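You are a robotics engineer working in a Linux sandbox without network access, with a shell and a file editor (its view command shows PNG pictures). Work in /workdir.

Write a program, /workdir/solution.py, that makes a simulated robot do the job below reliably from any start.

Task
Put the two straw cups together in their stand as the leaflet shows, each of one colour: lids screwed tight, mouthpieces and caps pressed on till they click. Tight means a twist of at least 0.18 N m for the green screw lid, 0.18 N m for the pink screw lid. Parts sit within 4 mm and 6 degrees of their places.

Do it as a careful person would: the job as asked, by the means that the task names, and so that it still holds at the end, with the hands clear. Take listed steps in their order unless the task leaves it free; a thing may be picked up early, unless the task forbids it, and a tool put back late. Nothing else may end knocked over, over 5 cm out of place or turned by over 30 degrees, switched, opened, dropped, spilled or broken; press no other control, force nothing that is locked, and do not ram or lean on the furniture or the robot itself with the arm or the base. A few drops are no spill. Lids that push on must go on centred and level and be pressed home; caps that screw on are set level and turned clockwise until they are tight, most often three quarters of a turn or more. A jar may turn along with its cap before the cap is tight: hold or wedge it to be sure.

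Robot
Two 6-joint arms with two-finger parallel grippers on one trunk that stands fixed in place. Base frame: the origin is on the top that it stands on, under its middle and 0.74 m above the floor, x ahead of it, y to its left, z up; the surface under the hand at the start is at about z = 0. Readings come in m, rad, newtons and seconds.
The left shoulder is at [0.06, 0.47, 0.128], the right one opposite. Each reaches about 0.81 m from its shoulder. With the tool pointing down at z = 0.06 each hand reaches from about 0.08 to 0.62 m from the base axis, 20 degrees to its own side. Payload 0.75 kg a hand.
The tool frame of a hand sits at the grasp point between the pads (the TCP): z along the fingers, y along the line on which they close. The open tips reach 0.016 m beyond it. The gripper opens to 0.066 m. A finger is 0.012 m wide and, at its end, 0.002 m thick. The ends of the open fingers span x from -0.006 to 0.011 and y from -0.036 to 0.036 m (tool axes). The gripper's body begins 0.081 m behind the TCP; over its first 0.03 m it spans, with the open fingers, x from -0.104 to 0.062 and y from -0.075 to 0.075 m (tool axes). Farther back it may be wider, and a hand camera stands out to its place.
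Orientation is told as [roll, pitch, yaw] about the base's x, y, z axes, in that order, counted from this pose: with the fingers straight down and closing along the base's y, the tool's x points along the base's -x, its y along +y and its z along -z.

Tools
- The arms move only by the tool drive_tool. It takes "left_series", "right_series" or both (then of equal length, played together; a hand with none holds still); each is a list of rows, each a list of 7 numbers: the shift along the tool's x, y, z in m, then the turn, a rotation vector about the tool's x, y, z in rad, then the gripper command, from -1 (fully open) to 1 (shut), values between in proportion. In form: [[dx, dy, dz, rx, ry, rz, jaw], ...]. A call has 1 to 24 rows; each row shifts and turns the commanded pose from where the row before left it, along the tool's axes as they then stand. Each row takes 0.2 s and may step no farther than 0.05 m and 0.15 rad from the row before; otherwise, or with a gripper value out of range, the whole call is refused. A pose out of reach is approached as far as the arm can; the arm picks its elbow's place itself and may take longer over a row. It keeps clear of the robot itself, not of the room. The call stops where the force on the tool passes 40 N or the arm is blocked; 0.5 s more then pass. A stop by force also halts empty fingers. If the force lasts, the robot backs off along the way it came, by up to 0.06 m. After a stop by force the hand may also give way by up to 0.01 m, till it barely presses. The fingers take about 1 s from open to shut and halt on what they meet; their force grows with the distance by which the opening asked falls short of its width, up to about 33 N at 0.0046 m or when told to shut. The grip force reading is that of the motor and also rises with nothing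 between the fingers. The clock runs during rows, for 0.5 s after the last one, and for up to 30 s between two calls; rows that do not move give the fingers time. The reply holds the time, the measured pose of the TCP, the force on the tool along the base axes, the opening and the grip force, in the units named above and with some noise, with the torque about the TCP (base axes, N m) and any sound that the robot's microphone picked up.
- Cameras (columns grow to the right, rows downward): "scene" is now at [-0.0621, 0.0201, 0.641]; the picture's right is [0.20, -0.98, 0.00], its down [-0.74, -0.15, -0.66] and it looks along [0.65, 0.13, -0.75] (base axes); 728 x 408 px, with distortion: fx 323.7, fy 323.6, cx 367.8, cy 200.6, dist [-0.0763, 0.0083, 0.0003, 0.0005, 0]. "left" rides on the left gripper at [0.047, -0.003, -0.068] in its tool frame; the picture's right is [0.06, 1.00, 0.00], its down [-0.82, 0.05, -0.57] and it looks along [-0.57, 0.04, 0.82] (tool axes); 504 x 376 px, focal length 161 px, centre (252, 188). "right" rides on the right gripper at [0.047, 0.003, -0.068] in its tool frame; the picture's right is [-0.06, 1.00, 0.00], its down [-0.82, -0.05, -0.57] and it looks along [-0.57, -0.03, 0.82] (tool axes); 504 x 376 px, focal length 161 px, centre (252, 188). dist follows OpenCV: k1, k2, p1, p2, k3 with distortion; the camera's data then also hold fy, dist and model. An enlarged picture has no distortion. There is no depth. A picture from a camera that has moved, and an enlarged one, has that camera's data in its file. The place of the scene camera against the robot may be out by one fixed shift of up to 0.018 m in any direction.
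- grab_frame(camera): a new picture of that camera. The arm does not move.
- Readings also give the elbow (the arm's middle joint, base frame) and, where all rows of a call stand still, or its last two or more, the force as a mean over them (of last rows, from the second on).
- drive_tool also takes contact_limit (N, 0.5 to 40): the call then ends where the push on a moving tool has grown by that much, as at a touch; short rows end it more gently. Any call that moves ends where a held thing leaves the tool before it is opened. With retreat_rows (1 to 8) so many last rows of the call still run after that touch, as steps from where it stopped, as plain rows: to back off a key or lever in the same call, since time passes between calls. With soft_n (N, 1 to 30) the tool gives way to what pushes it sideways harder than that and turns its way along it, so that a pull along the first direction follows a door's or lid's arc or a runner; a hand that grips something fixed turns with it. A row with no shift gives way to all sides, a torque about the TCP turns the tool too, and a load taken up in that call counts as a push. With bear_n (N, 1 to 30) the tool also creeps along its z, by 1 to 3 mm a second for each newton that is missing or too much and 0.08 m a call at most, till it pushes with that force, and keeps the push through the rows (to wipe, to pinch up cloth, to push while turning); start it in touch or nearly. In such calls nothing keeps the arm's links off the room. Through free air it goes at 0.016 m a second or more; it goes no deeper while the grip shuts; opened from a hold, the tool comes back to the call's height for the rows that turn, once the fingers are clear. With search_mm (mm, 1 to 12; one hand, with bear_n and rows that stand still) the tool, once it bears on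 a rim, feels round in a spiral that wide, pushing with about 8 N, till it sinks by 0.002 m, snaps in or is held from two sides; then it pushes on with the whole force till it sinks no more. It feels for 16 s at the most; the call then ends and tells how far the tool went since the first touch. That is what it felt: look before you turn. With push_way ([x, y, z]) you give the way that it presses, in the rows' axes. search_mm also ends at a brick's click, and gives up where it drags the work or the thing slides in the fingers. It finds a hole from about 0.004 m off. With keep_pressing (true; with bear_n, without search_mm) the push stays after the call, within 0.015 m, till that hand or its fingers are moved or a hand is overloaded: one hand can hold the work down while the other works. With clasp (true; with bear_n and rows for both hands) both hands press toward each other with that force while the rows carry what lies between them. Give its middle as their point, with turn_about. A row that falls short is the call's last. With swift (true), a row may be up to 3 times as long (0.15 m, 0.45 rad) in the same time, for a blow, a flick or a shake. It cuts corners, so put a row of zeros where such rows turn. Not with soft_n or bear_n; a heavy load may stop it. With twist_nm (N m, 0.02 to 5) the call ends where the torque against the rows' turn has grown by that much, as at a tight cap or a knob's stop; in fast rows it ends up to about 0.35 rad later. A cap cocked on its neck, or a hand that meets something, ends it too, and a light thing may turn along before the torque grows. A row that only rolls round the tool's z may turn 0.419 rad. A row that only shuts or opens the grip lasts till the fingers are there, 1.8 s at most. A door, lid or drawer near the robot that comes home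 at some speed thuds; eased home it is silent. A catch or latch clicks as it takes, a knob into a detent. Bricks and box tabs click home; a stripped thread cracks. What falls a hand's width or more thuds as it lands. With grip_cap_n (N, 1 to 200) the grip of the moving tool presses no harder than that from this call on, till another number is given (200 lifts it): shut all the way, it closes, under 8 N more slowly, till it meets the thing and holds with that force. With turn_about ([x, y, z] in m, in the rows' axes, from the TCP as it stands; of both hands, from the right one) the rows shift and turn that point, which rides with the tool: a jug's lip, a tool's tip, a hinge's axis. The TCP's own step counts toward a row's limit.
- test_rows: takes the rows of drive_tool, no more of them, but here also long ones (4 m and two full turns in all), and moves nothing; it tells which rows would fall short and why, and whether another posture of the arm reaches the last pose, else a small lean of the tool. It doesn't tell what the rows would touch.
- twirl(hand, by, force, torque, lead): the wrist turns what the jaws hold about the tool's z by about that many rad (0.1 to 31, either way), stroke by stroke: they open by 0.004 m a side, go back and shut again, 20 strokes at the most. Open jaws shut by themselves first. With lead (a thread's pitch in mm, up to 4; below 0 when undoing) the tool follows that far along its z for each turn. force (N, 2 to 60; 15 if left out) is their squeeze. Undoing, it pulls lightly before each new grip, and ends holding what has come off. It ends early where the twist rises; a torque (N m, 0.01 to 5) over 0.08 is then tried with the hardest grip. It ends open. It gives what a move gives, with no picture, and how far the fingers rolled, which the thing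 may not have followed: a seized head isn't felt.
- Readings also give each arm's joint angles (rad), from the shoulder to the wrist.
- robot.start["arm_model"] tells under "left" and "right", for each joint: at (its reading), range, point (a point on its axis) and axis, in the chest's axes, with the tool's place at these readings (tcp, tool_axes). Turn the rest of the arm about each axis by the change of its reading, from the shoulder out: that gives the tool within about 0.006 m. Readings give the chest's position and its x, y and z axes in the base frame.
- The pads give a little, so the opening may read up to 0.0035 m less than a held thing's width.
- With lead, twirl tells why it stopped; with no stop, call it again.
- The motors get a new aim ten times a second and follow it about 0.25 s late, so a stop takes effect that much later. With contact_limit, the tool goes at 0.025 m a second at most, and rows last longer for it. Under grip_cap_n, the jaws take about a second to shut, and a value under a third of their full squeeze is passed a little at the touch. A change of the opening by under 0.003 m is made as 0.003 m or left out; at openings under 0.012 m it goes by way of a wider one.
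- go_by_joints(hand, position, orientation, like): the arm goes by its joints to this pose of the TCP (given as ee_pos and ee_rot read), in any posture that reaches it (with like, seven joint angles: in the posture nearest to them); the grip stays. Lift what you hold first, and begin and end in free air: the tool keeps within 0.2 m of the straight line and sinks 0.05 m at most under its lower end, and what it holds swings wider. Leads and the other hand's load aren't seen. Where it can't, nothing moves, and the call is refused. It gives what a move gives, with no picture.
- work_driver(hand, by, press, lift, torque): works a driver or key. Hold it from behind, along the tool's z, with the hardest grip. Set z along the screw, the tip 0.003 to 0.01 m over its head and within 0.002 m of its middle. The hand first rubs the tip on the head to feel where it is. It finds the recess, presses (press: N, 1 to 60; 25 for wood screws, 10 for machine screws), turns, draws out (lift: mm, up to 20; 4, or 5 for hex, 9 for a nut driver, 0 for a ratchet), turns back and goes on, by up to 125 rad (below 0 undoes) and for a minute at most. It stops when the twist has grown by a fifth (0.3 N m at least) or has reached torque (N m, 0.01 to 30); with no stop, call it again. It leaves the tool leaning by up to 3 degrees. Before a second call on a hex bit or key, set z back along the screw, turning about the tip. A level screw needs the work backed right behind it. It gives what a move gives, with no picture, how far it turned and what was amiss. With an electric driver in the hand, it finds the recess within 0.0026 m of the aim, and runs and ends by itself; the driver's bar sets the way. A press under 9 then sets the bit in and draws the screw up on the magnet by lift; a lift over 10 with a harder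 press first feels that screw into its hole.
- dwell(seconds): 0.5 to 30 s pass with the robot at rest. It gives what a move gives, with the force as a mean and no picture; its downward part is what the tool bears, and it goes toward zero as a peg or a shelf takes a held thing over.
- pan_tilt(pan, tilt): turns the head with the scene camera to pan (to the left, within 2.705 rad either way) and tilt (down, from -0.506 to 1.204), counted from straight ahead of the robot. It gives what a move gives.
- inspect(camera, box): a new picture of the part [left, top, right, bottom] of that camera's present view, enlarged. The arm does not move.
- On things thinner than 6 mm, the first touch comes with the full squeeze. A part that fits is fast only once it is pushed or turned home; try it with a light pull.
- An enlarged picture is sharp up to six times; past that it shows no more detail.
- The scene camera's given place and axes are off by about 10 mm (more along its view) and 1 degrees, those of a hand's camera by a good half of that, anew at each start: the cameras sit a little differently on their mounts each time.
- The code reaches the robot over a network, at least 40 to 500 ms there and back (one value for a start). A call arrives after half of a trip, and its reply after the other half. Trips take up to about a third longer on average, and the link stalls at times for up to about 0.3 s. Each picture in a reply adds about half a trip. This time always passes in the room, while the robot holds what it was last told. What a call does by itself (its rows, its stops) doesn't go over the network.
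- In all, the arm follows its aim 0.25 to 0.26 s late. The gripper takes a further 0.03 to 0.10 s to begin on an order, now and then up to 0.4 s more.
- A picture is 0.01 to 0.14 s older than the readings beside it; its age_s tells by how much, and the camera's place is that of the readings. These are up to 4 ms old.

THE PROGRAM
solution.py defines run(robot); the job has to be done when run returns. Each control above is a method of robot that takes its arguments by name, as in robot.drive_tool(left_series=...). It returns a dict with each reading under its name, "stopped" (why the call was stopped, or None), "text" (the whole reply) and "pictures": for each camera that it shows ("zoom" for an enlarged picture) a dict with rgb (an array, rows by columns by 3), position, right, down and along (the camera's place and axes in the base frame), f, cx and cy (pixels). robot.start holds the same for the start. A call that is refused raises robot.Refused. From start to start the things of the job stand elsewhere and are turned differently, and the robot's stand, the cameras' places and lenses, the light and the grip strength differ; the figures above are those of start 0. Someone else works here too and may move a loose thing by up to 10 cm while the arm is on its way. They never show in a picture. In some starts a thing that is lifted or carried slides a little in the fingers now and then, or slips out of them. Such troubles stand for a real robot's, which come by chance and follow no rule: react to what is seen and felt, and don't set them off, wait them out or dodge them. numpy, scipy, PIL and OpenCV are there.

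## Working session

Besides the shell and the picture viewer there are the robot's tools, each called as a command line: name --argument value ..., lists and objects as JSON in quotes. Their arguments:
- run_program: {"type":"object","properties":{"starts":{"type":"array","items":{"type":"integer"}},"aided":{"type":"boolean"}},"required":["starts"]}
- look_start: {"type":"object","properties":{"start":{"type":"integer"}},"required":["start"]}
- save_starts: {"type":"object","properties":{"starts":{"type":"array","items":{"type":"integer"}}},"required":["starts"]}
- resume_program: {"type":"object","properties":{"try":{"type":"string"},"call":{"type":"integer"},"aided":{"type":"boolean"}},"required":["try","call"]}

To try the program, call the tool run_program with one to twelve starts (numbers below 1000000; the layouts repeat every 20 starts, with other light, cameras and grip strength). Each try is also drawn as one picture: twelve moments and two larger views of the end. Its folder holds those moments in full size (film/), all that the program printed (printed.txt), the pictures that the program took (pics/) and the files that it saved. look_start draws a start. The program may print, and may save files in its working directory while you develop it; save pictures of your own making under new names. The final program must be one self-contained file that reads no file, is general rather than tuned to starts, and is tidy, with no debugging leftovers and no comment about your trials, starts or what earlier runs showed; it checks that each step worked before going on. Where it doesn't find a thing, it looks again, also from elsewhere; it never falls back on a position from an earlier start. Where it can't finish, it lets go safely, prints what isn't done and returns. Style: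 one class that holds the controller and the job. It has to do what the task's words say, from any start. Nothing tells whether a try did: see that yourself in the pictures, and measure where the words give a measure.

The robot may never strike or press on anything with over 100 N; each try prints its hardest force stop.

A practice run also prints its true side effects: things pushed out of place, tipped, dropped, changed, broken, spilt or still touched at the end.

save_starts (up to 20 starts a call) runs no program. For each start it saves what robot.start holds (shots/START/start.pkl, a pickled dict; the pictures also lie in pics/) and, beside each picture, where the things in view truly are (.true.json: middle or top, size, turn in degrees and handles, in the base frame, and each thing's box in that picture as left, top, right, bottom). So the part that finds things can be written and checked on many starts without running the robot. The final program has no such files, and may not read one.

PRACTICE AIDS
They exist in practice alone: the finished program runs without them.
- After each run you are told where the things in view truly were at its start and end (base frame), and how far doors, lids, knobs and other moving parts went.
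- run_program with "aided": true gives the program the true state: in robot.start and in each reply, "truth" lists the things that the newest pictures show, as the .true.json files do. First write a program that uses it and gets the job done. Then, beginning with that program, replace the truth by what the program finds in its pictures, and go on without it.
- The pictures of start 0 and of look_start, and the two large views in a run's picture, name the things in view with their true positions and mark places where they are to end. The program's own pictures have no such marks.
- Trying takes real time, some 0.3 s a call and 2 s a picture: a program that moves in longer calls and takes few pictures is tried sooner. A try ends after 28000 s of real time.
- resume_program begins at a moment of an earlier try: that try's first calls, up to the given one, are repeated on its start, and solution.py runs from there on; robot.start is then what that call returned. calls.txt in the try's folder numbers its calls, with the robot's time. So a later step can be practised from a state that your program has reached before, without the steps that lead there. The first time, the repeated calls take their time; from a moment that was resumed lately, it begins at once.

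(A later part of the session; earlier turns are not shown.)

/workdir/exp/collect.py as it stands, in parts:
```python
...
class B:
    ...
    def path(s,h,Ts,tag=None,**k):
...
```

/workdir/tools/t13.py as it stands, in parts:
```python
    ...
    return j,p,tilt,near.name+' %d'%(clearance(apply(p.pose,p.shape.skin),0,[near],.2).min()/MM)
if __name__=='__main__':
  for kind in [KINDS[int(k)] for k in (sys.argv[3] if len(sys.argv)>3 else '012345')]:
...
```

run_program --starts '[400,401,402,403,404,405,406,407,408,409]'

```text
start 400: the program ran to its end; ended at 1477 s after 936 calls; force stops 0; side effects: none; picture: runs/050_start400/film.png
truly, at the start (base frame, m): green cup middle [0.324, 0.402, 0.055], turned 107.0 degrees; green handle ring middle [0.45, 0.418, 0.016], turned -69.0 degrees; green valve straw middle [0.193, 0.188, 0.021], turned -86.0 degrees; pink cup middle [0.184, 0.047, 0.055], turned 169.0 degrees; pink handle ring middle [0.388, -0.235, 0.039], turned -90.0 degrees; pink valve straw middle [0.455, -0.158, 0.021], turned -55.0 degrees; green screw lid middle [0.101, 0.323, 0.014], turned -161.0 degrees; green mouthpiece middle [0.189, -0.052, 0.017], turned -89.0 degrees; green dust cap middle [0.265, 0.249, 0.031], turned 163.0 degrees; pink screw lid middle [0.225, -0.24, 0.023], turned -90.0 degrees; pink mouthpiece middle [0.285, -0.15, 0.017], turned -94.0 degrees; pink dust cap middle [0.205, -0.087, 0.031], turned 131.0 degrees; yellow t-shirt middle [0.286, 0.668, 0.032], its own corners (two of the hem, then the upper outer ends) [[0.29, 0.589, 0.001], [0.282, 0.661, 0.001], [0.384, 0.717, 0.001], [0.209, 0.613, 0.001]], the middle of its top edge [0.309, 0.752, 0.005], 21% lying open
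truly, at the end (base frame, m): green cup middle [0.31, 0.118, 0.065], turned 67.0 degrees; green handle ring middle [0.31, 0.118, 0.074], turned 90.0 degrees; pink cup middle [0.309, -0.02, 0.065], turned 151.0 degrees; pink handle ring middle [0.308, -0.019, 0.074], turned -92.0 degrees; green screw lid middle [0.31, 0.118, 0.111], turned 69.0 degrees; green dust cap middle [0.31, 0.118, 0.145], turned 20.0 degrees; pink screw lid middle [0.309, -0.02, 0.111], turned 11.0 degrees; pink dust cap middle [0.309, -0.02, 0.145], turned -71.0 degrees; yellow t-shirt middle [0.286, 0.668, 0.032], its own corners (two of the hem, then the upper outer ends) [[0.29, 0.589, 0.001], [0.282, 0.661, 0.001], [0.384, 0.717, 0.001], [0.209, 0.613, 0.001]], the middle of its top edge [0.309, 0.752, 0.005], 21% lying open

start 401: the program ran to its end; ended at 1059 s after 866 calls; force stops 0; side effects: none; picture: runs/050_start401/film.png
truly, at the start (base frame, m): green cup middle [0.115, 0.27, 0.046], turned 154.0 degrees; green handle ring middle [0.298, 0.379, 0.033], turned 167.0 degrees; green valve straw middle [0.273, 0.29, 0.027], turned -33.0 degrees; pink cup middle [0.211, 0.153, 0.055], turned -170.0 degrees; pink handle ring middle [0.388, -0.235, 0.039], turned -90.0 degrees; pink valve straw middle [0.488, -0.218, 0.057], turned 110.0 degrees; green screw lid middle [0.187, 0.035, 0.023], turned -75.0 degrees; green mouthpiece middle [0.211, 0.222, 0.017], turned -75.0 degrees; green dust cap middle [0.498, 0.395, 0.022], turned -19.0 degrees; pink screw lid middle [0.225, -0.24, 0.023], turned -90.0 degrees; pink mouthpiece middle [0.235, -0.07, 0.017], turned -59.0 degrees; pink dust cap middle [0.145, -0.091, 0.022], turned -18.0 degrees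; white cup stand middle [0.31, 0.05, 0.024], turned -90.0 degrees; straw cup board middle [0.31, 0.05, 0.044], turned -90.0 degrees; straw cup leaflet middle [0.59, 0.08, 0.133], turned -89.0 degrees; yellow t-shirt middle [0.285, 0.668, 0.032], its own corners (two of the hem, then the upper outer ends) [[0.29, 0.589, 0.001], [0.282, 0.661, 0.001], [0.384, 0.717, 0.001], [0.209, 0.613, 0.001]], the middle of its top edge [0.308, 0.752, 0.005], 21% lying open
truly, at the end (base frame, m): green cup middle [0.311, 0.117, 0.065], turned 174.0 degrees; green handle ring middle [0.312, 0.117, 0.074], turned 90.0 degrees; pink cup middle [0.31, -0.019, 0.065], turned -166.0 degrees; pink handle ring middle [0.31, -0.019, 0.074], turned -88.0 degrees; green screw lid middle [0.311, 0.117, 0.111], turned 121.0 degrees; green dust cap middle [0.311, 0.117, 0.145], turned -40.0 degrees; pink screw lid middle [0.31, -0.019, 0.111], turned 5.0 degrees; pink dust cap middle [0.31, -0.019, 0.145], turned -86.0 degrees; yellow t-shirt middle [0.285, 0.668, 0.032], its own corners (two of the hem, then the upper outer ends) [[0.29, 0.589, 0.001], [0.282, 0.661, 0.001], [0.384, 0.717, 0.001], [0.209, 0.613, 0.001]], the middle of its top edge [0.308, 0.752, 0.005], 21% lying open

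start 402: the program ran to its end; ended at 1054 s after 860 calls; force stops 0; side effects: none; picture: runs/050_start402/film.png
truly, at the start (base frame, m): green cup middle [0.102, 0.156, 0.028], turned -104.0 degrees; green handle ring middle [0.445, 0.428, 0.016], turned 113.0 degrees; green valve straw middle [0.232, 0.294, 0.027], turned -158.0 degrees; pink cup middle [0.413, -0.018, 0.055], turned -99.0 degrees; pink handle ring middle [0.388, -0.235, 0.039], turned -90.0 degrees; pink valve straw middle [0.419, -0.101, 0.027], turned 40.0 degrees; green screw lid middle [0.053, 0.219, 0.014], turned -81.0 degrees; green mouthpiece middle [0.233, 0.032, 0.017], turned 14.0 degrees; green dust cap middle [0.183, 0.172, 0.031], turned -114.0 degrees; pink screw lid middle [0.225, -0.24, 0.023], turned -90.0 degrees; pink mouthpiece middle [0.272, 0.227, 0.017], turned -11.0 degrees; pink dust cap middle [0.132, -0.076, 0.022], turned 9.0 degrees; white cup stand middle [0.31, 0.05, 0.024], turned -90.0 degrees; straw cup board middle [0.31, 0.05, 0.044], turned -90.0 degrees; straw cup leaflet middle [0.592, 0.063, 0.133], turned -89.0 degrees
truly, at the end (base frame, m): green cup middle [0.308, 0.119, 0.065], turned -4.0 degrees; green handle ring middle [0.309, 0.119, 0.074], turned -89.0 degrees; pink cup middle [0.308, -0.019, 0.065], turned -95.0 degrees; pink handle ring middle [0.308, -0.019, 0.074], turned -89.0 degrees; green screw lid middle [0.308, 0.119, 0.111], turned 136.0 degrees; green dust cap middle [0.308, 0.119, 0.145], turned 86.0 degrees; pink screw lid middle [0.308, -0.019, 0.111], turned 6.0 degrees; pink dust cap middle [0.308, -0.019, 0.145], turned -34.0 degrees; yellow t-shirt middle [0.285, 0.668, 0.032], its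 own corners (two of the hem, then the upper outer ends) [[0.29, 0.589, 0.001], [0.282, 0.661, 0.001], [0.384, 0.717, 0.001], [0.209, 0.613, 0.001]], the middle of its top edge [0.308, 0.752, 0.005], 21% lying open

start 403: the program ran to its end; ended at 1154 s after 898 calls; force stops 0; side effects: none; picture: runs/050_start403/film.png
truly, at the start (base frame, m): green cup middle [0.306, 0.327, 0.055], turned -19.0 degrees; green handle ring middle [0.405, 0.464, 0.022], turned 86.0 degrees; green valve straw middle [0.24, -0.028, 0.021], turned 110.0 degrees; pink cup middle [0.1, -0.014, 0.046], turned -154.0 degrees; pink handle ring middle [0.438, -0.185, 0.039], turned -90.0 degrees; pink valve straw middle [0.458, 0.025, 0.027], turned 118.0 degrees; green screw lid middle [0.24, 0.155, 0.023], turned -169.0 degrees; green mouthpiece middle [0.515, 0.128, 0.008], turned 5.0 degrees; green dust cap middle [0.468, 0.235, 0.031], turned 24.0 degrees; pink screw lid middle [0.275, -0.19, 0.023], turned -90.0 degrees; pink mouthpiece middle [0.196, 0.236, 0.008], turned 143.0 degrees; pink dust cap middle [0.344, -0.405, 0.022], turned -78.0 degrees; white cup stand middle [0.36, 0.1, 0.024], turned -90.0 degrees; straw cup board middle [0.36, 0.1, 0.044], turned -90.0 degrees; straw cup leaflet middle [0.635, 0.1, 0.133], turned -90.0 degrees
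truly, at the end (base frame, m): green cup middle [0.361, 0.169, 0.065], turned -38.0 degrees; green handle ring middle [0.361, 0.169, 0.074], turned 90.0 degrees; pink cup middle [0.359, 0.031, 0.065], turned -126.0 degrees; pink handle ring middle [0.359, 0.031, 0.074], turned -90.0 degrees; green screw lid middle [0.361, 0.169, 0.111], turned 25.0 degrees; green dust cap middle [0.361, 0.169, 0.145], turned 68.0 degrees; pink screw lid middle [0.359, 0.031, 0.111], turned 97.0 degrees; pink dust cap middle [0.359, 0.031, 0.145], turned -82.0 degrees; yellow t-shirt middle [0.336, 0.718, 0.032], its own corners (two of the hem, then the upper outer ends) [[0.34, 0.639, 0.001], [0.332, 0.711, 0.001], [0.434, 0.767, 0.001], [0.259, 0.663, 0.001]], the middle of its top edge [0.359, 0.802, 0.005], 21% lying open

start 404: the program ran to its end; ended at 1026 s after 886 calls; force stops 0; side effects: none; picture: runs/050_start404/film.png
truly, at the start (base frame, m): green cup middle [0.127, 0.084, 0.046], turned 166.0 degrees; green handle ring middle [0.394, 0.351, 0.028], turned -120.0 degrees; green valve straw middle [0.475, 0.227, 0.024], turned -75.0 degrees; pink cup middle [0.463, -0.036, 0.055], turned 121.0 degrees; pink handle ring middle [0.438, -0.285, 0.039], turned -90.0 degrees; pink valve straw middle [0.162, -0.205, 0.057], turned 94.0 degrees; green screw lid middle [0.275, 0.29, 0.023], turned -90.0 degrees; green mouthpiece middle [0.476, -0.125, 0.017], turned -65.0 degrees; green dust cap middle [0.526, 0.322, 0.025], turned -36.0 degrees; pink screw lid middle [0.275, -0.29, 0.023], turned -90.0 degrees; pink mouthpiece middle [0.26, 0.028, 0.017], turned -2.0 degrees; pink dust cap middle [0.224, -0.026, 0.031], turned -68.0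 degrees; white cup stand middle [0.36, 0.0, 0.024], turned -90.0 degrees; straw cup board middle [0.36, 0.0, 0.044], turned -90.0 degrees; straw cup leaflet middle [0.637, 0.003, 0.133], turned -90.0 degrees
truly, at the end (base frame, m): green cup middle [0.359, 0.069, 0.065], turned -165.0 degrees; green handle ring middle [0.359, 0.069, 0.074], turned -89.0 degrees; pink cup middle [0.358, -0.069, 0.065], turned 126.0 degrees; pink handle ring middle [0.358, -0.069, 0.074], turned -90.0 degrees; green screw lid middle [0.359, 0.069, 0.111], turned 76.0 degrees; green dust cap middle [0.359, 0.069, 0.145], turned 75.0 degrees; pink screw lid middle [0.358, -0.069, 0.111], turned 96.0 degrees; pink dust cap middle [0.358, -0.069, 0.145], turned -51.0 degrees; yellow t-shirt middle [0.336, 0.618, 0.032], its own corners (two of the hem, then the upper outer ends) [[0.34, 0.539, 0.001], [0.332, 0.611, 0.001], [0.434, 0.667, 0.001], [0.259, 0.563, 0.001]], the middle of its top edge [0.359, 0.702, 0.005], 21% lying open

start 405: the program ran to its end; ended at 1130 s after 923 calls; force stops 0; side effects: none; picture: runs/050_start405/film.png
truly, at the start (base frame, m): green cup middle [0.256, 0.002, 0.055], turned 38.0 degrees; green handle ring middle [0.459, 0.324, 0.028], turned 4.0 degrees; green valve straw middle [0.195, 0.217, 0.057], turned 178.0 degrees; pink cup middle [0.479, 0.003, 0.055], turned -170.0 degrees; pink handle ring middle [0.438, -0.185, 0.039], turned -90.0 degrees; pink valve straw middle [0.215, 0.114, 0.057], turned -175.0 degrees; green screw lid middle [0.09, 0.262, 0.014], turned 139.0 degrees; green mouthpiece middle [0.461, 0.164, 0.017], turned 122.0 degrees; green dust cap middle [0.302, 0.329, 0.031],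 turned 26.0 degrees; pink screw lid middle [0.275, -0.19, 0.023], turned -90.0 degrees; pink mouthpiece middle [0.179, -0.064, 0.008], turned -88.0 degrees; pink dust cap middle [0.325, -0.118, 0.031], turned -76.0 degrees; white cup stand middle [0.36, 0.1, 0.024], turned -90.0 degrees; straw cup board middle [0.36, 0.1, 0.044], turned -90.0 degrees; straw cup leaflet middle [0.637, 0.11, 0.133], turned -92.0 degrees
truly, at the end (base frame, m): green cup middle [0.359, 0.168, 0.065], turned 59.0 degrees; green handle ring middle [0.357, 0.168, 0.074], turned -90.0 degrees; pink cup middle [0.359, 0.034, 0.065], turned -160.0 degrees; pink handle ring middle [0.358, 0.034, 0.074], turned -89.0 degrees; green screw lid middle [0.359, 0.168, 0.111], turned 33.0 degrees; green dust cap middle [0.359, 0.168, 0.145], turned 70.0 degrees; pink screw lid middle [0.359, 0.034, 0.111], turned 143.0 degrees; pink dust cap middle [0.359, 0.034, 0.145], turned -130.0 degrees; yellow t-shirt middle [0.335, 0.718, 0.032], its own corners (two of the hem, then the upper outer ends) [[0.34, 0.639, 0.001], [0.332, 0.711, 0.001], [0.434, 0.767, 0.001], [0.258, 0.663, 0.001]], the middle of its top edge [0.358, 0.802, 0.005], 21% lying open

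start 406: the program ran to its end; ended at 1347 s after 1053 calls; force stops 0; side effects: none; picture: runs/050_start406/film.png
truly, at the start (base frame, m): green cup middle [0.259, 0.003, 0.055], turned -22.0 degrees; green handle ring middle [0.451, 0.439, 0.019], turned -171.0 degrees; green valve straw middle [0.265, 0.375, 0.027], turned 8.0 degrees; pink cup middle [0.25, -0.095, 0.055], turned -135.0 degrees; pink handle ring middle [0.438, -0.185, 0.039], turned -90.0 degrees; pink valve straw middle [0.498, 0.006, 0.021], turned 24.0 degrees; green screw lid middle [0.1, 0.269, 0.014], turned 164.0 degrees; green mouthpiece middle [0.484, 0.234, 0.017], turned 40.0 degrees; green dust cap middle [0.366, 0.27, 0.031], turned 113.0 degrees; pink screw lid middle [0.275, -0.19, 0.023], turned -90.0 degrees; pink mouthpiece middle [0.458, 0.05, 0.017], turned -40.0 degrees; pink dust cap middle [0.423, -0.337, 0.022], turned 143.0 degrees; white cup stand middle [0.36, 0.1, 0.024], turned -90.0 degrees; straw cup board middle [0.36, 0.1, 0.044], turned -90.0 degrees; straw cup leaflet middle [0.635, 0.1, 0.133], turned -90.0 degrees
truly, at the end (base frame, m): green cup middle [0.358, 0.171, 0.065], turned 2.0 degrees; green handle ring middle [0.358, 0.171, 0.074], turned 90.0 degrees; pink cup middle [0.359, 0.034, 0.065], turned 42.0 degrees; pink handle ring middle [0.359, 0.034, 0.074], turned 90.0 degrees; green screw lid middle [0.358, 0.171, 0.111], turned 16.0 degrees; green dust cap middle [0.358, 0.171, 0.145], turned 20.0 degrees; pink screw lid middle [0.359, 0.034, 0.111], turned -81.0 degrees; pink dust cap middle [0.359, 0.034, 0.145], turned 8.0 degrees; yellow t-shirt middle [0.336, 0.718, 0.032], its own corners (two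 of the hem, then the upper outer ends) [[0.34, 0.639, 0.001], [0.332, 0.711, 0.001], [0.434, 0.767, 0.001], [0.259, 0.663, 0.001]], the middle of its top edge [0.359, 0.802, 0.005], 21% lying open

start 407: the program ran to its end; ended at 1229 s after 895 calls; force stops 0; side effects: none; picture: runs/050_start407/film.png
truly, at the start (base frame, m): green cup middle [0.461, 0.121, 0.055], turned -112.0 degrees; green handle ring middle [0.403, 0.243, 0.033], turned -16.0 degrees; green valve straw middle [0.186, 0.091, 0.057], turned 85.0 degrees; pink cup middle [0.227, -0.291, 0.055], turned -124.0 degrees; pink handle ring middle [0.438, -0.385, 0.039], turned -90.0 degrees; pink valve straw middle [0.464, -0.207, 0.025], turned -107.0 degrees; green screw lid middle [0.28, 0.113, 0.023], turned -124.0 degrees; green mouthpiece middle [0.452, -0.144, 0.017], turned 95.0 degrees; green dust cap middle [0.246, 0.007, 0.031], turned 167.0 degrees; pink screw lid middle [0.275, -0.39, 0.023], turned -90.0 degrees; pink mouthpiece middle [0.53, -0.273, 0.008], turned -150.0 degrees; pink dust cap middle [0.477, -0.066, 0.031], turned 132.0 degrees; white cup stand middle [0.36, -0.1, 0.024], turned -90.0 degrees; straw cup board middle [0.36, -0.1, 0.044], turned -90.0 degrees; straw cup leaflet middle [0.642, -0.082, 0.133], turned -91.0 degrees
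truly, at the end (base frame, m): green cup middle [0.36, -0.033, 0.065], turned -107.0 degrees; green handle ring middle [0.36, -0.033, 0.074], turned -90.0 degrees; pink cup middle [0.361, -0.168, 0.065], turned -117.0 degrees; pink handle ring middle [0.361, -0.168, 0.074], turned -89.0 degrees; green screw lid middle [0.36, -0.033, 0.111], turned 60.0 degrees; green dust cap middle [0.36, -0.033, 0.145], turned 79.0 degrees; pink screw lid middle [0.361, -0.168, 0.111], turned 113.0 degrees; pink dust cap middle [0.361, -0.168, 0.145], turned -9.0 degrees; yellow t-shirt middle [0.336, 0.518, 0.032], its own corners (two of the hem, then the upper outer ends) [[0.34, 0.439, 0.001], [0.332, 0.511, 0.001], [0.434, 0.567, 0.001], [0.259, 0.463, 0.001]], the middle of its top edge [0.359, 0.602, 0.005], 21% lying open

start 408: the program ran to its end; ended at 1095 s after 906 calls; force stops 0; side effects: none; picture: runs/050_start408/film.png
truly, at the start (base frame, m): green cup middle [0.105, 0.144, 0.046], turned -148.0 degrees; green handle ring middle [0.446, 0.407, 0.024], turned -65.0 degrees; green valve straw middle [0.363, 0.434, 0.021], turned 6.0 degrees; pink cup middle [0.079, -0.113, 0.028], turned 87.0 degrees; pink handle ring middle [0.388, -0.235, 0.039], turned -90.0 degrees; pink valve straw middle [0.485, -0.253, 0.057], turned -62.0 degrees; green screw lid middle [0.287, 0.243, 0.023], turned 23.0 degrees; green mouthpiece middle [0.313, -0.128, 0.017], turned 143.0 degrees; green dust cap middle [0.427, 0.051, 0.031], turned 156.0 degrees; pink screw lid middle [0.225, -0.24, 0.023], turned -90.0 degrees; pink mouthpiece middle [0.205, -0.18, 0.017], turned 73.0 degrees; pink dust cap middle [0.404, -0.06, 0.031], turned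 119.0 degrees; white cup stand middle [0.31, 0.05, 0.024], turned -90.0 degrees; straw cup board middle [0.31, 0.05, 0.044], turned -90.0 degrees; straw cup leaflet middle [0.59, 0.061, 0.133], turned -91.0 degrees
truly, at the end (base frame, m): green cup middle [0.31, 0.119, 0.065], turned -118.0 degrees; green handle ring middle [0.31, 0.12, 0.074], turned -89.0 degrees; pink cup middle [0.308, -0.018, 0.065], turned -37.0 degrees; pink handle ring middle [0.309, -0.018, 0.074], turned -90.0 degrees; green screw lid middle [0.31, 0.119, 0.111], turned -145.0 degrees; green dust cap middle [0.31, 0.119, 0.145], turned 24.0 degrees; pink screw lid middle [0.308, -0.018, 0.111], turned 6.0 degrees; pink mouthpiece middle [0.308, -0.019, 0.146], turned -62.0 degrees; pink dust cap middle [0.308, -0.018, 0.145], turned -71.0 degrees; yellow t-shirt middle [0.285, 0.668, 0.032], its own corners (two of the hem, then the upper outer ends) [[0.29, 0.589, 0.001], [0.282, 0.661, 0.001], [0.384, 0.717, 0.001], [0.209, 0.613, 0.001]], the middle of its top edge [0.308, 0.752, 0.005], 21% lying open

start 409: the program ran to its end; ended at 1159 s after 861 calls; force stops 0; side effects: none; picture: runs/050_start409/film.png
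truly, at the start (base frame, m): green cup middle [0.267, 0.104, 0.055], turned 98.0 degrees; green handle ring middle [0.546, 0.335, 0.018], turned -38.0 degrees; green valve straw middle [0.465, -0.099, 0.027], turned 139.0 degrees; pink cup middle [0.143, -0.047, 0.028], turned -93.0 degrees; pink handle ring middle [0.438, -0.285, 0.039], turned -90.0 degrees; pink valve straw middle [0.338, -0.177, 0.027], turned -159.0 degrees; green screw lid middle [0.25, 0.248, 0.023], turned -68.0 degrees; green mouthpiece middle [0.201, -0.197, 0.008], turned 136.0 degrees; green dust cap middle [0.348, 0.183, 0.031], turned -108.0 degrees; pink screw lid middle [0.275, -0.29, 0.023], turned -90.0 degrees; pink mouthpiece middle [0.525, -0.18, 0.008], turned -147.0 degrees; pink dust cap middle [0.263, -0.388, 0.022], turned -179.0 degrees; white cup stand middle [0.36, 0.0, 0.024], turned -90.0 degrees; straw cup board middle [0.36, 0.0, 0.044], turned -90.0 degrees; straw cup leaflet middle [0.635, 0.0, 0.133], turned -90.0 degrees
truly, at the end (base frame, m): green cup middle [0.359, 0.069, 0.065], turned 103.0 degrees; green handle ring middle [0.36, 0.069, 0.074], turned -91.0 degrees; pink cup middle [0.359, -0.068, 0.065], turned -156.0 degrees; pink handle ring middle [0.359, -0.068, 0.074], turned -89.0 degrees; green screw lid middle [0.359, 0.069, 0.111], turned 99.0 degrees; green dust cap middle [0.359, 0.069, 0.145], turned 85.0 degrees; pink screw lid middle [0.359, -0.068, 0.111], turned 93.0 degrees; pink dust cap middle [0.359, -0.068, 0.145], turned -78.0 degrees; yellow t-shirt middle [0.336, 0.618, 0.032], its own corners (two of the hem, then the upper outer ends) [[0.34, 0.539, 0.001], [0.332, 0.611, 0.001], [0.434, 0.667, 0.001], [0.259, 0.563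, 0.001]], the middle of its top edge [0.359, 0.702, 0.005], 21% lying open
```

```bash
cd /workdir; for d in runs/050_*; do echo "$d: $(cat $d/printed.txt | tail -3)"; done; ls runs/050_start406 runs/050_start406/film; head -c 1500 runs/050_start406/calls.txt; grep -ciE "thud|snap|click" runs/050_*/calls.txt
```

```text
runs/050_start400: 
runs/050_start401: 
runs/050_start402: 
runs/050_start403: 
runs/050_start404: 
runs/050_start405: 
runs/050_start406: 
runs/050_start407: 
runs/050_start408: 
runs/050_start409: 
runs/050_start406:
calls.txt
film
film.png
pics
printed.txt
solution.py

runs/050_start406/film:
00_0s.png
01_45s.png
02_101s.png
03_152s.png
04_211s.png
05_330s.png
06_459s.png
07_702s.png
08_820s.png
09_961s.png
10_1182s.png
11_1347s.png
1 3.4 s drive_tool
2 7.3 s drive_tool
3 8.6 s pan_tilt
4 10.3 s dwell
5 10.4 s inspect
6 10.7 s inspect
7 10.9 s inspect
8 11.1 s inspect
9 19.4 s drive_tool
10 19.5 s grab_frame
11 24.6 s drive_tool
12 24.7 s grab_frame
13 27.7 s drive_tool
14 27.8 s grab_frame
15 31.5 s drive_tool
16 34.8 s drive_tool
17 34.9 s grab_frame
18 40.1 s drive_tool
19 40.2 s grab_frame
20 45.1 s drive_tool
21 45.3 s grab_frame
22 50.4 s drive_tool
23 55.1 s drive_tool
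24 55.2 s grab_frame
25 60.1 s drive_tool
26 60.3 s grab_frame
27 64.4 s drive_tool
28 68.0 s drive_tool
29 68.2 s grab_frame
30 71.7 s drive_tool
31 74.8 s drive_tool
32 77.9 s drive_tool
33 78.0 s grab_frame
34 82.2 s drive_tool
35 82.3 s grab_frame
36 87.4 s drive_tool
37 87.6 s grab_frame
38 91.1 s drive_tool
39 94.3 s drive_tool
40 94.5 s grab_frame
41 97.6 s drive_tool
42 97.8 s grab_frame
43 101.5 s drive_tool
44 101.6 s grab_frame
45 105.3 s drive_tool
46 108.4 s drive_tool
47 108.5 s grab_frame
48 113.0 s drive_tool
49 117.1 s drive_tool
50 117.2 s grab_frame
51 121.8 s drive_tool
52 122.0 s grab_frame
53 125.9 s drive_tool
54 129.5 s drive_tool
55 129.7 s inspect
56 129.9 s inspect
57 130.2 s inspect
58 130.4 s inspect
59 135.8 s drive_tool
60 136.0 s inspect
61 136.2 s grab_frame
62 138.1 s drive_tool
63 139.9 s drive_tool
64 141.0 s drive_tool
65 142.1 s drive_tool
66 144.1 s drive_tool
67 146.2 s drive_tool
68 146.3 s inspect
69 149.7 s drive_tool
70 149.8 s inspect
71 150.0 s inspect
72 152.0 s drive_tool
73 152.2 s inruns/050_start400/calls.txt:0
runs/050_start401/calls.txt:0
runs/050_start402/calls.txt:0
runs/050_start403/calls.txt:0
runs/050_start404/calls.txt:0
runs/050_start405/calls.txt:0
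runs/050_start406/calls.txt:0
runs/050_start407/calls.txt:0
runs/050_start408/calls.txt:0
runs/050_start409/calls.txt:0
```

View /workdir/runs/050_start406/film.png

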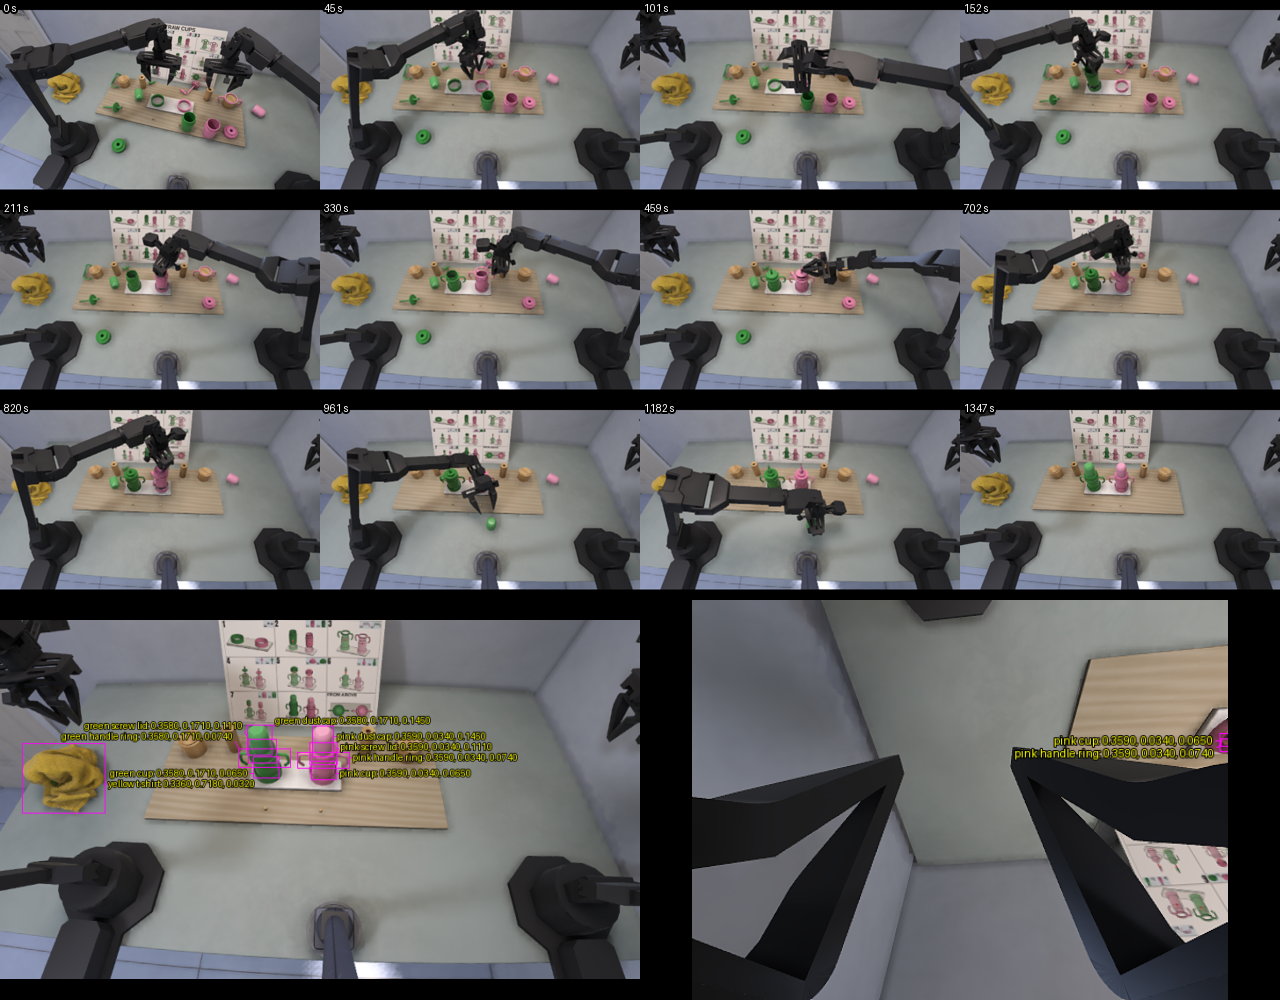

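```bash
cd /workdir && ls runs/050_start406/pics | head -30; ls runs/050_start406/pics | wc -l; cat runs/050_start406/pics/$(ls runs/050_start406/pics | grep json | sed -n 5p); python3 - <<'E'
import glob
for d in sorted(glob.glob('runs/050_*')):
    L=[l.split() for l in open(d+'/calls.txt')]
    names=[l[3] for l in L]
    s=[];i=0
    while i<len(L):
        j=i
        while j<len(L) and names[j]=='inspect': j+=1
        if j-i>=4: s.append((int(L[i][0]),round(float(L[i][1]))))
        i=max(j,i+1)
    print(d,len(s),s)
E
```

```text
000_left.json
000_left.png
000_right.json
000_right.png
000_scene.json
000_scene.png
006_zoom.json
006_zoom.png
007_zoom.json
007_zoom.png
008_zoom.json
008_zoom.png
009_zoom.json
009_zoom.png
012_left.json
012_left.png
015_left.json
015_left.png
017_left.json
017_left.png
021_left.json
021_left.png
024_left.json
024_left.png
027_left.json
027_left.png
031_left.json
031_left.png
034_left.json
034_left.png
624
{"position": [-0.0725, 0.0045, 0.627], "right": [0.0512, -0.9987, 0.0], "down": [-0.8398, -0.0431, -0.5411], "along": [0.5404, 0.0277, -0.8409], "f": 652.4, "cx": 652.1, "cy": -36.6, "age_s": 0.087}runs/050_start400 15 [(5, 9), (50, 124), (99, 192), (157, 273), (208, 350), (264, 433), (305, 498), (361, 584), (474, 757), (595, 943), (626, 1004), (705, 1132), (793, 1267), (857, 1364), (931, 1473)]
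runs/050_start401 15 [(5, 9), (51, 114), (106, 174), (120, 193), (180, 256), (230, 313), (278, 367), (317, 413), (361, 462), (476, 598), (586, 732), (658, 817), (729, 903), (792, 977), (861, 1057)]
runs/050_start402 14 [(5, 10), (52, 117), (104, 174), (164, 235), (213, 291), (263, 348), (308, 398), (350, 445), (463, 577), (574, 709), (651, 804), (718, 886), (782, 962), (855, 1052)]
runs/050_start403 14 [(5, 10), (54, 123), (105, 177), (168, 248), (220, 310), (271, 371), (319, 428), (375, 500), (495, 647), (599, 782), (675, 875), (746, 964), (822, 1063), (893, 1152)]
runs/050_start404 15 [(5, 9), (50, 109), (105, 163), (162, 219), (211, 270), (265, 327), (305, 371), (342, 409), (452, 531), (560, 652), (642, 750), (721, 838), (788, 913), (812, 948), (881, 1025)]
runs/050_start405 16 [(5, 10), (54, 119), (109, 176), (170, 239), (218, 291), (271, 353), (312, 397), (350, 439), (365, 461), (490, 607), (508, 628), (603, 744), (678, 839), (767, 947), (840, 1033), (918, 1128)]
runs/050_start406 17 [(5, 10), (55, 130), (105, 184), (166, 251), (214, 308), (262, 362), (305, 413), (354, 478), (472, 622), (602, 787), (706, 906), (714, 918), (743, 969), (816, 1059), (902, 1167), (978, 1254), (1048, 1344)]
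runs/050_start407 14 [(5, 10), (53, 123), (113, 199), (170, 264), (225, 333), (276, 397), (325, 458), (370, 522), (497, 688), (610, 836), (688, 948), (759, 1046), (824, 1138), (890, 1226)]
runs/050_start408 14 [(5, 10), (52, 116), (108, 173), (159, 232), (216, 293), (272, 356), (310, 402), (351, 446), (469, 581), (578, 713), (660, 810), (740, 904), (820, 997), (901, 1093)]
runs/050_start409 14 [(5, 11), (51, 120), (106, 183), (159, 252), (213, 316), (263, 376), (306, 435), (347, 489), (459, 634), (573, 784), (651, 887), (730, 991), (794, 1074), (856, 1156)]
```

```bash
cd /workdir && cat > tools/fin.py <<'E'
"""fin.py: helpers for final (log-less) runs.
 fin.py surveys GLOB | fin.py span RUN A B OUT | fin.py precap GLOB OUT"""
import sys,glob,json,os,numpy as np,cv2
def calls(d):
    L=[l.split() for l in open(d+'/calls.txt')]
    pics=sorted((p for p in glob.glob(d+'/pics/*.png') if not os.path.basename(p).startswith('000')),key=lambda p:int(os.path.basename(p).split('_')[0]))
    shot=[l for l in L if l[3] in('inspect','grab_frame')]
    assert len(shot)==len(pics),(len(shot),len(pics))
    return L,{int(l[0]):(float(l[1]),p) for l,p in zip(shot,pics)}
def surveys(L):
    s=[];i=0
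    while i<len(L):
        j=i
        while j<len(L) and L[j][3]=='inspect': j+=1
        if j-i>=4: s.append(int(L[j-4][0]))
        i=max(j,i+1)
    return s
def tile(ims,cols,out):
    while len(ims)%cols: ims.append(0*ims[0])
    cv2.imwrite(out,np.vstack([np.hstack(ims[i:i+cols]) for i in range(0,len(ims),cols)]))
def lab(p,t,size=(380,250)):
    im=cv2.resize(cv2.imread(p) if isinstance(p,str) else p,size,interpolation=cv2.INTER_AREA)
    cv2.putText(im,t,(3,15),0,0.5,(0,255,255),1); return im
if __name__=='__main__':
    m=sys.argv[1]
    if m=='surveys':
        for d in sorted(glob.glob('/workdir/runs/'+sys.argv[2])):
            L,P=calls(d); s=surveys(L); print(os.path.basename(d),len(s),[(a,b) for a,b in zip(s,s[1:]) if b-a<36],np.diff(s))
    if m=='span':
        ims=[]
        for spec in sys.argv[3:]:
            run,a,b=spec.split(':'); L,P=calls('/workdir/runs/'+run)
            ims+=[lab(p,f'{run[-3:]} #{n} {t:.0f}s') for n,(t,p) in P.items() if int(a)<=n<=int(b)]
        tile(ims,4,sys.argv[2])
E
python3 tools/fin.py surveys '050_*'; python3 tools/fin.py span pics/x1.png 050_start401:110:126 050_start405:354:371
```

```text
050_start400 15 [(595, 626)] [ 45  49  58  51  56  41  56 113 121  31  79  88  64  76]
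050_start401 15 [(106, 120)] [ 46  55  14  60  50  48  39  44 115 110  72  71  63  71]
050_start402 14 [] [ 47  52  60  49  50  45  42 113 111  77  67  64  75]
050_start403 14 [] [ 49  51  63  52  51  48  56 120 104  76  71  76  73]
050_start404 15 [(788, 812)] [ 45  55  57  49  54  40  37 110 108  82  79  67  24  71]
050_start405 16 [(350, 365), (490, 508)] [ 49  55  61  48  53  41  38  15 125  18  95  75  89  73  80]
050_start406 17 [(706, 714), (714, 743)] [ 50  50  61  48  48  43  49 118 130 104   8  29  73  86  76  72]
050_start407 14 [] [ 48  60  57  55  51  49  45 127 113  78  71  65  68]
050_start408 14 [] [ 47  56  51  57  56  38  41 118 109  82  80  80  83]
050_start409 14 [] [ 46  55  53  54  50  43  41 112 114  78  79  64  64]
```

View /workdir/pics/x1.png

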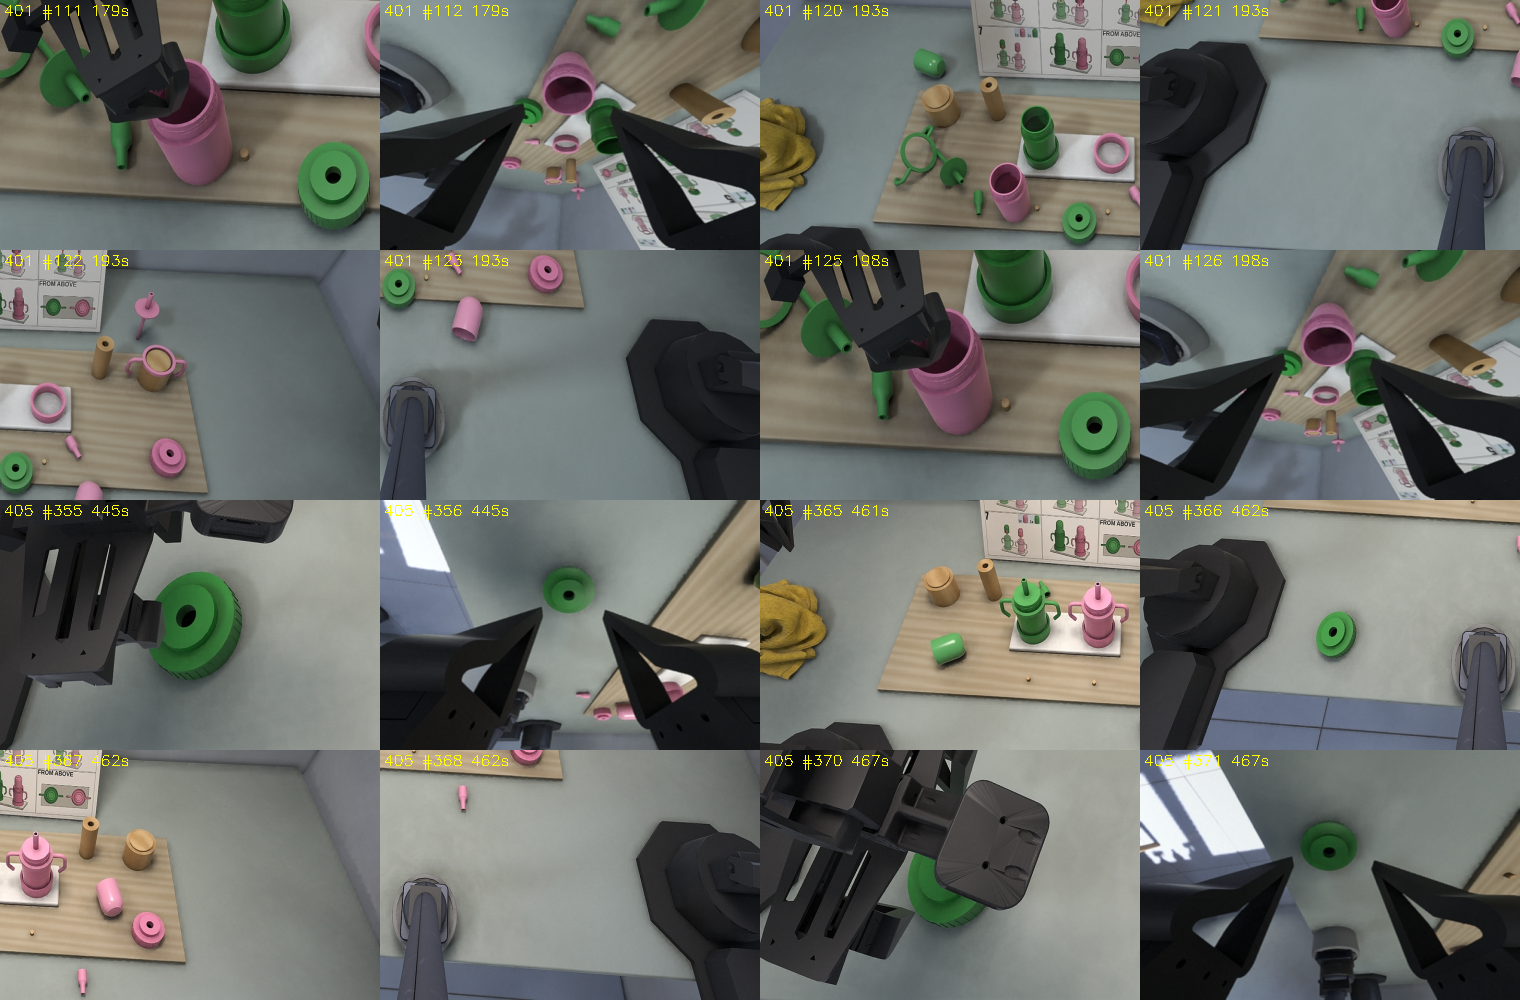

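```bash
cd /workdir; cmp solution.py final_v2.py && echo same; sed -n 106,121p runs/050_start401/calls.txt; sed -n 350,366p runs/050_start405/calls.txt; python3 tools/fin.py span pics/x2.png 050_start405:494:514 050_start404:792:818 050_start406:710:742 050_start400:599:625
```

```text
same
106 173.5 s inspect
107 173.7 s inspect
108 173.9 s inspect
109 174.1 s inspect
110 178.6 s drive_tool
111 178.7 s inspect
112 178.9 s grab_frame
113 180.9 s drive_tool
114 182.7 s drive_tool
115 183.8 s drive_tool
116 184.8 s drive_tool
117 186.6 s drive_tool
118 189.2 s drive_tool
119 192.7 s drive_tool
120 192.8 s inspect
121 193.0 s inspect
350 439.0 s inspect
351 439.2 s inspect
352 439.4 s inspect
353 439.6 s inspect
354 444.6 s drive_tool
355 444.8 s inspect
356 444.9 s grab_frame
357 447.1 s drive_tool
358 448.9 s drive_tool
359 449.9 s drive_tool
360 452.7 s drive_tool
361 453.9 s drive_tool
362 455.3 s drive_tool
363 457.4 s drive_tool
364 461.2 s drive_tool
365 461.3 s inspect
366 461.5 s inspect
```

View /workdir/pics/x2.png

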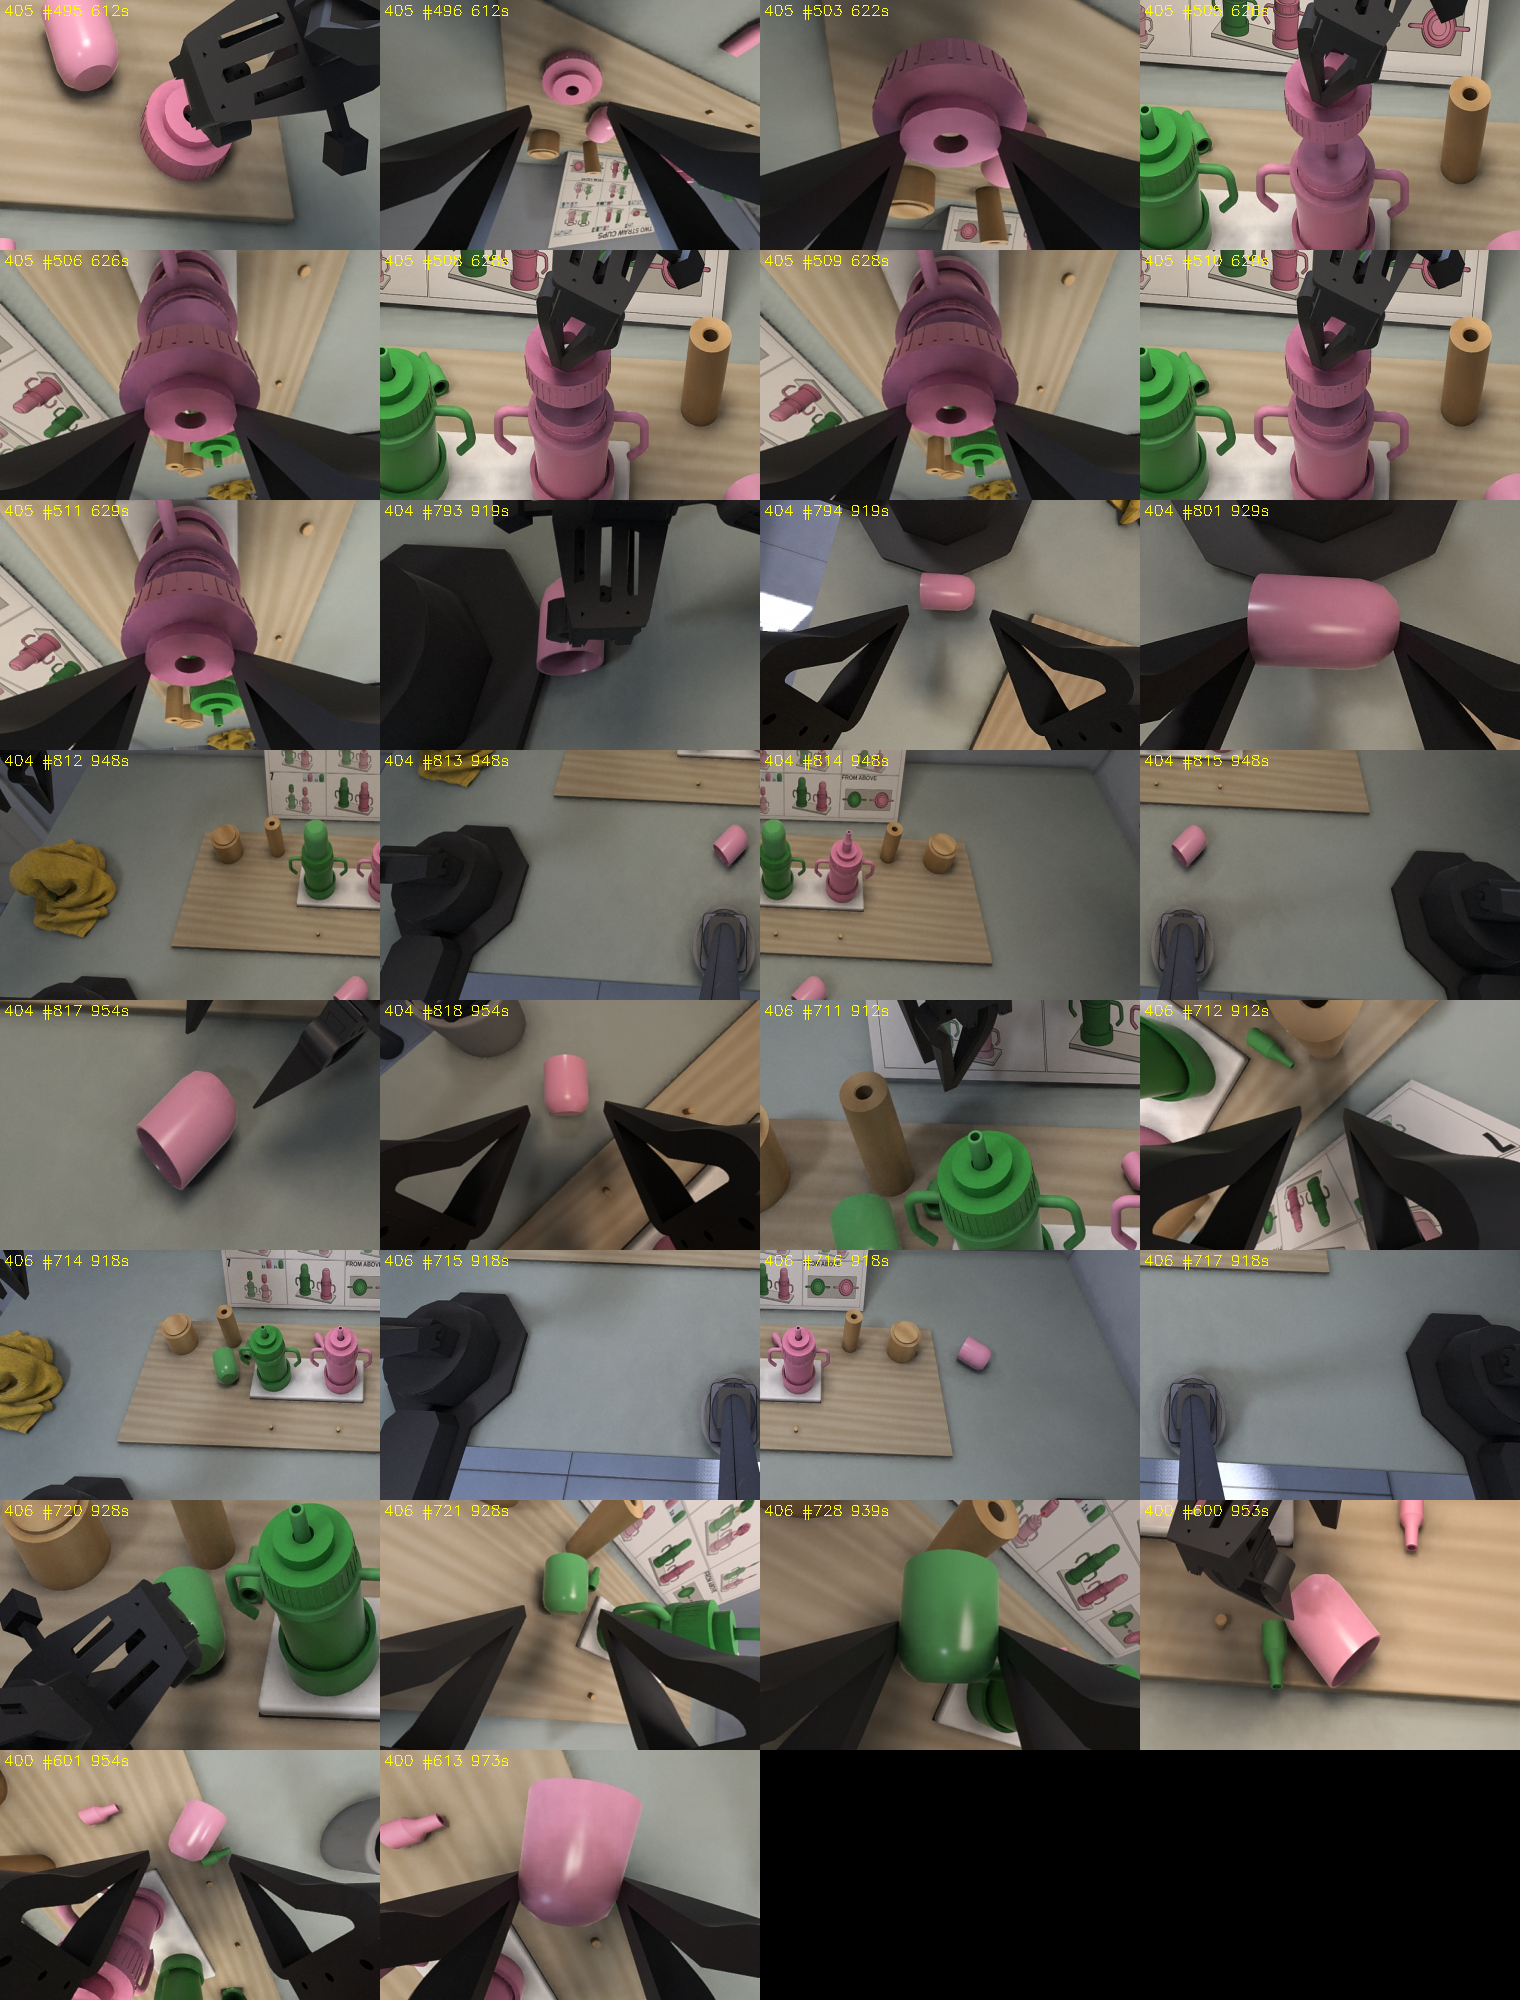

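```bash
cd /workdir; cmp solution.py final_v2.py && echo same
```

```text
same
```

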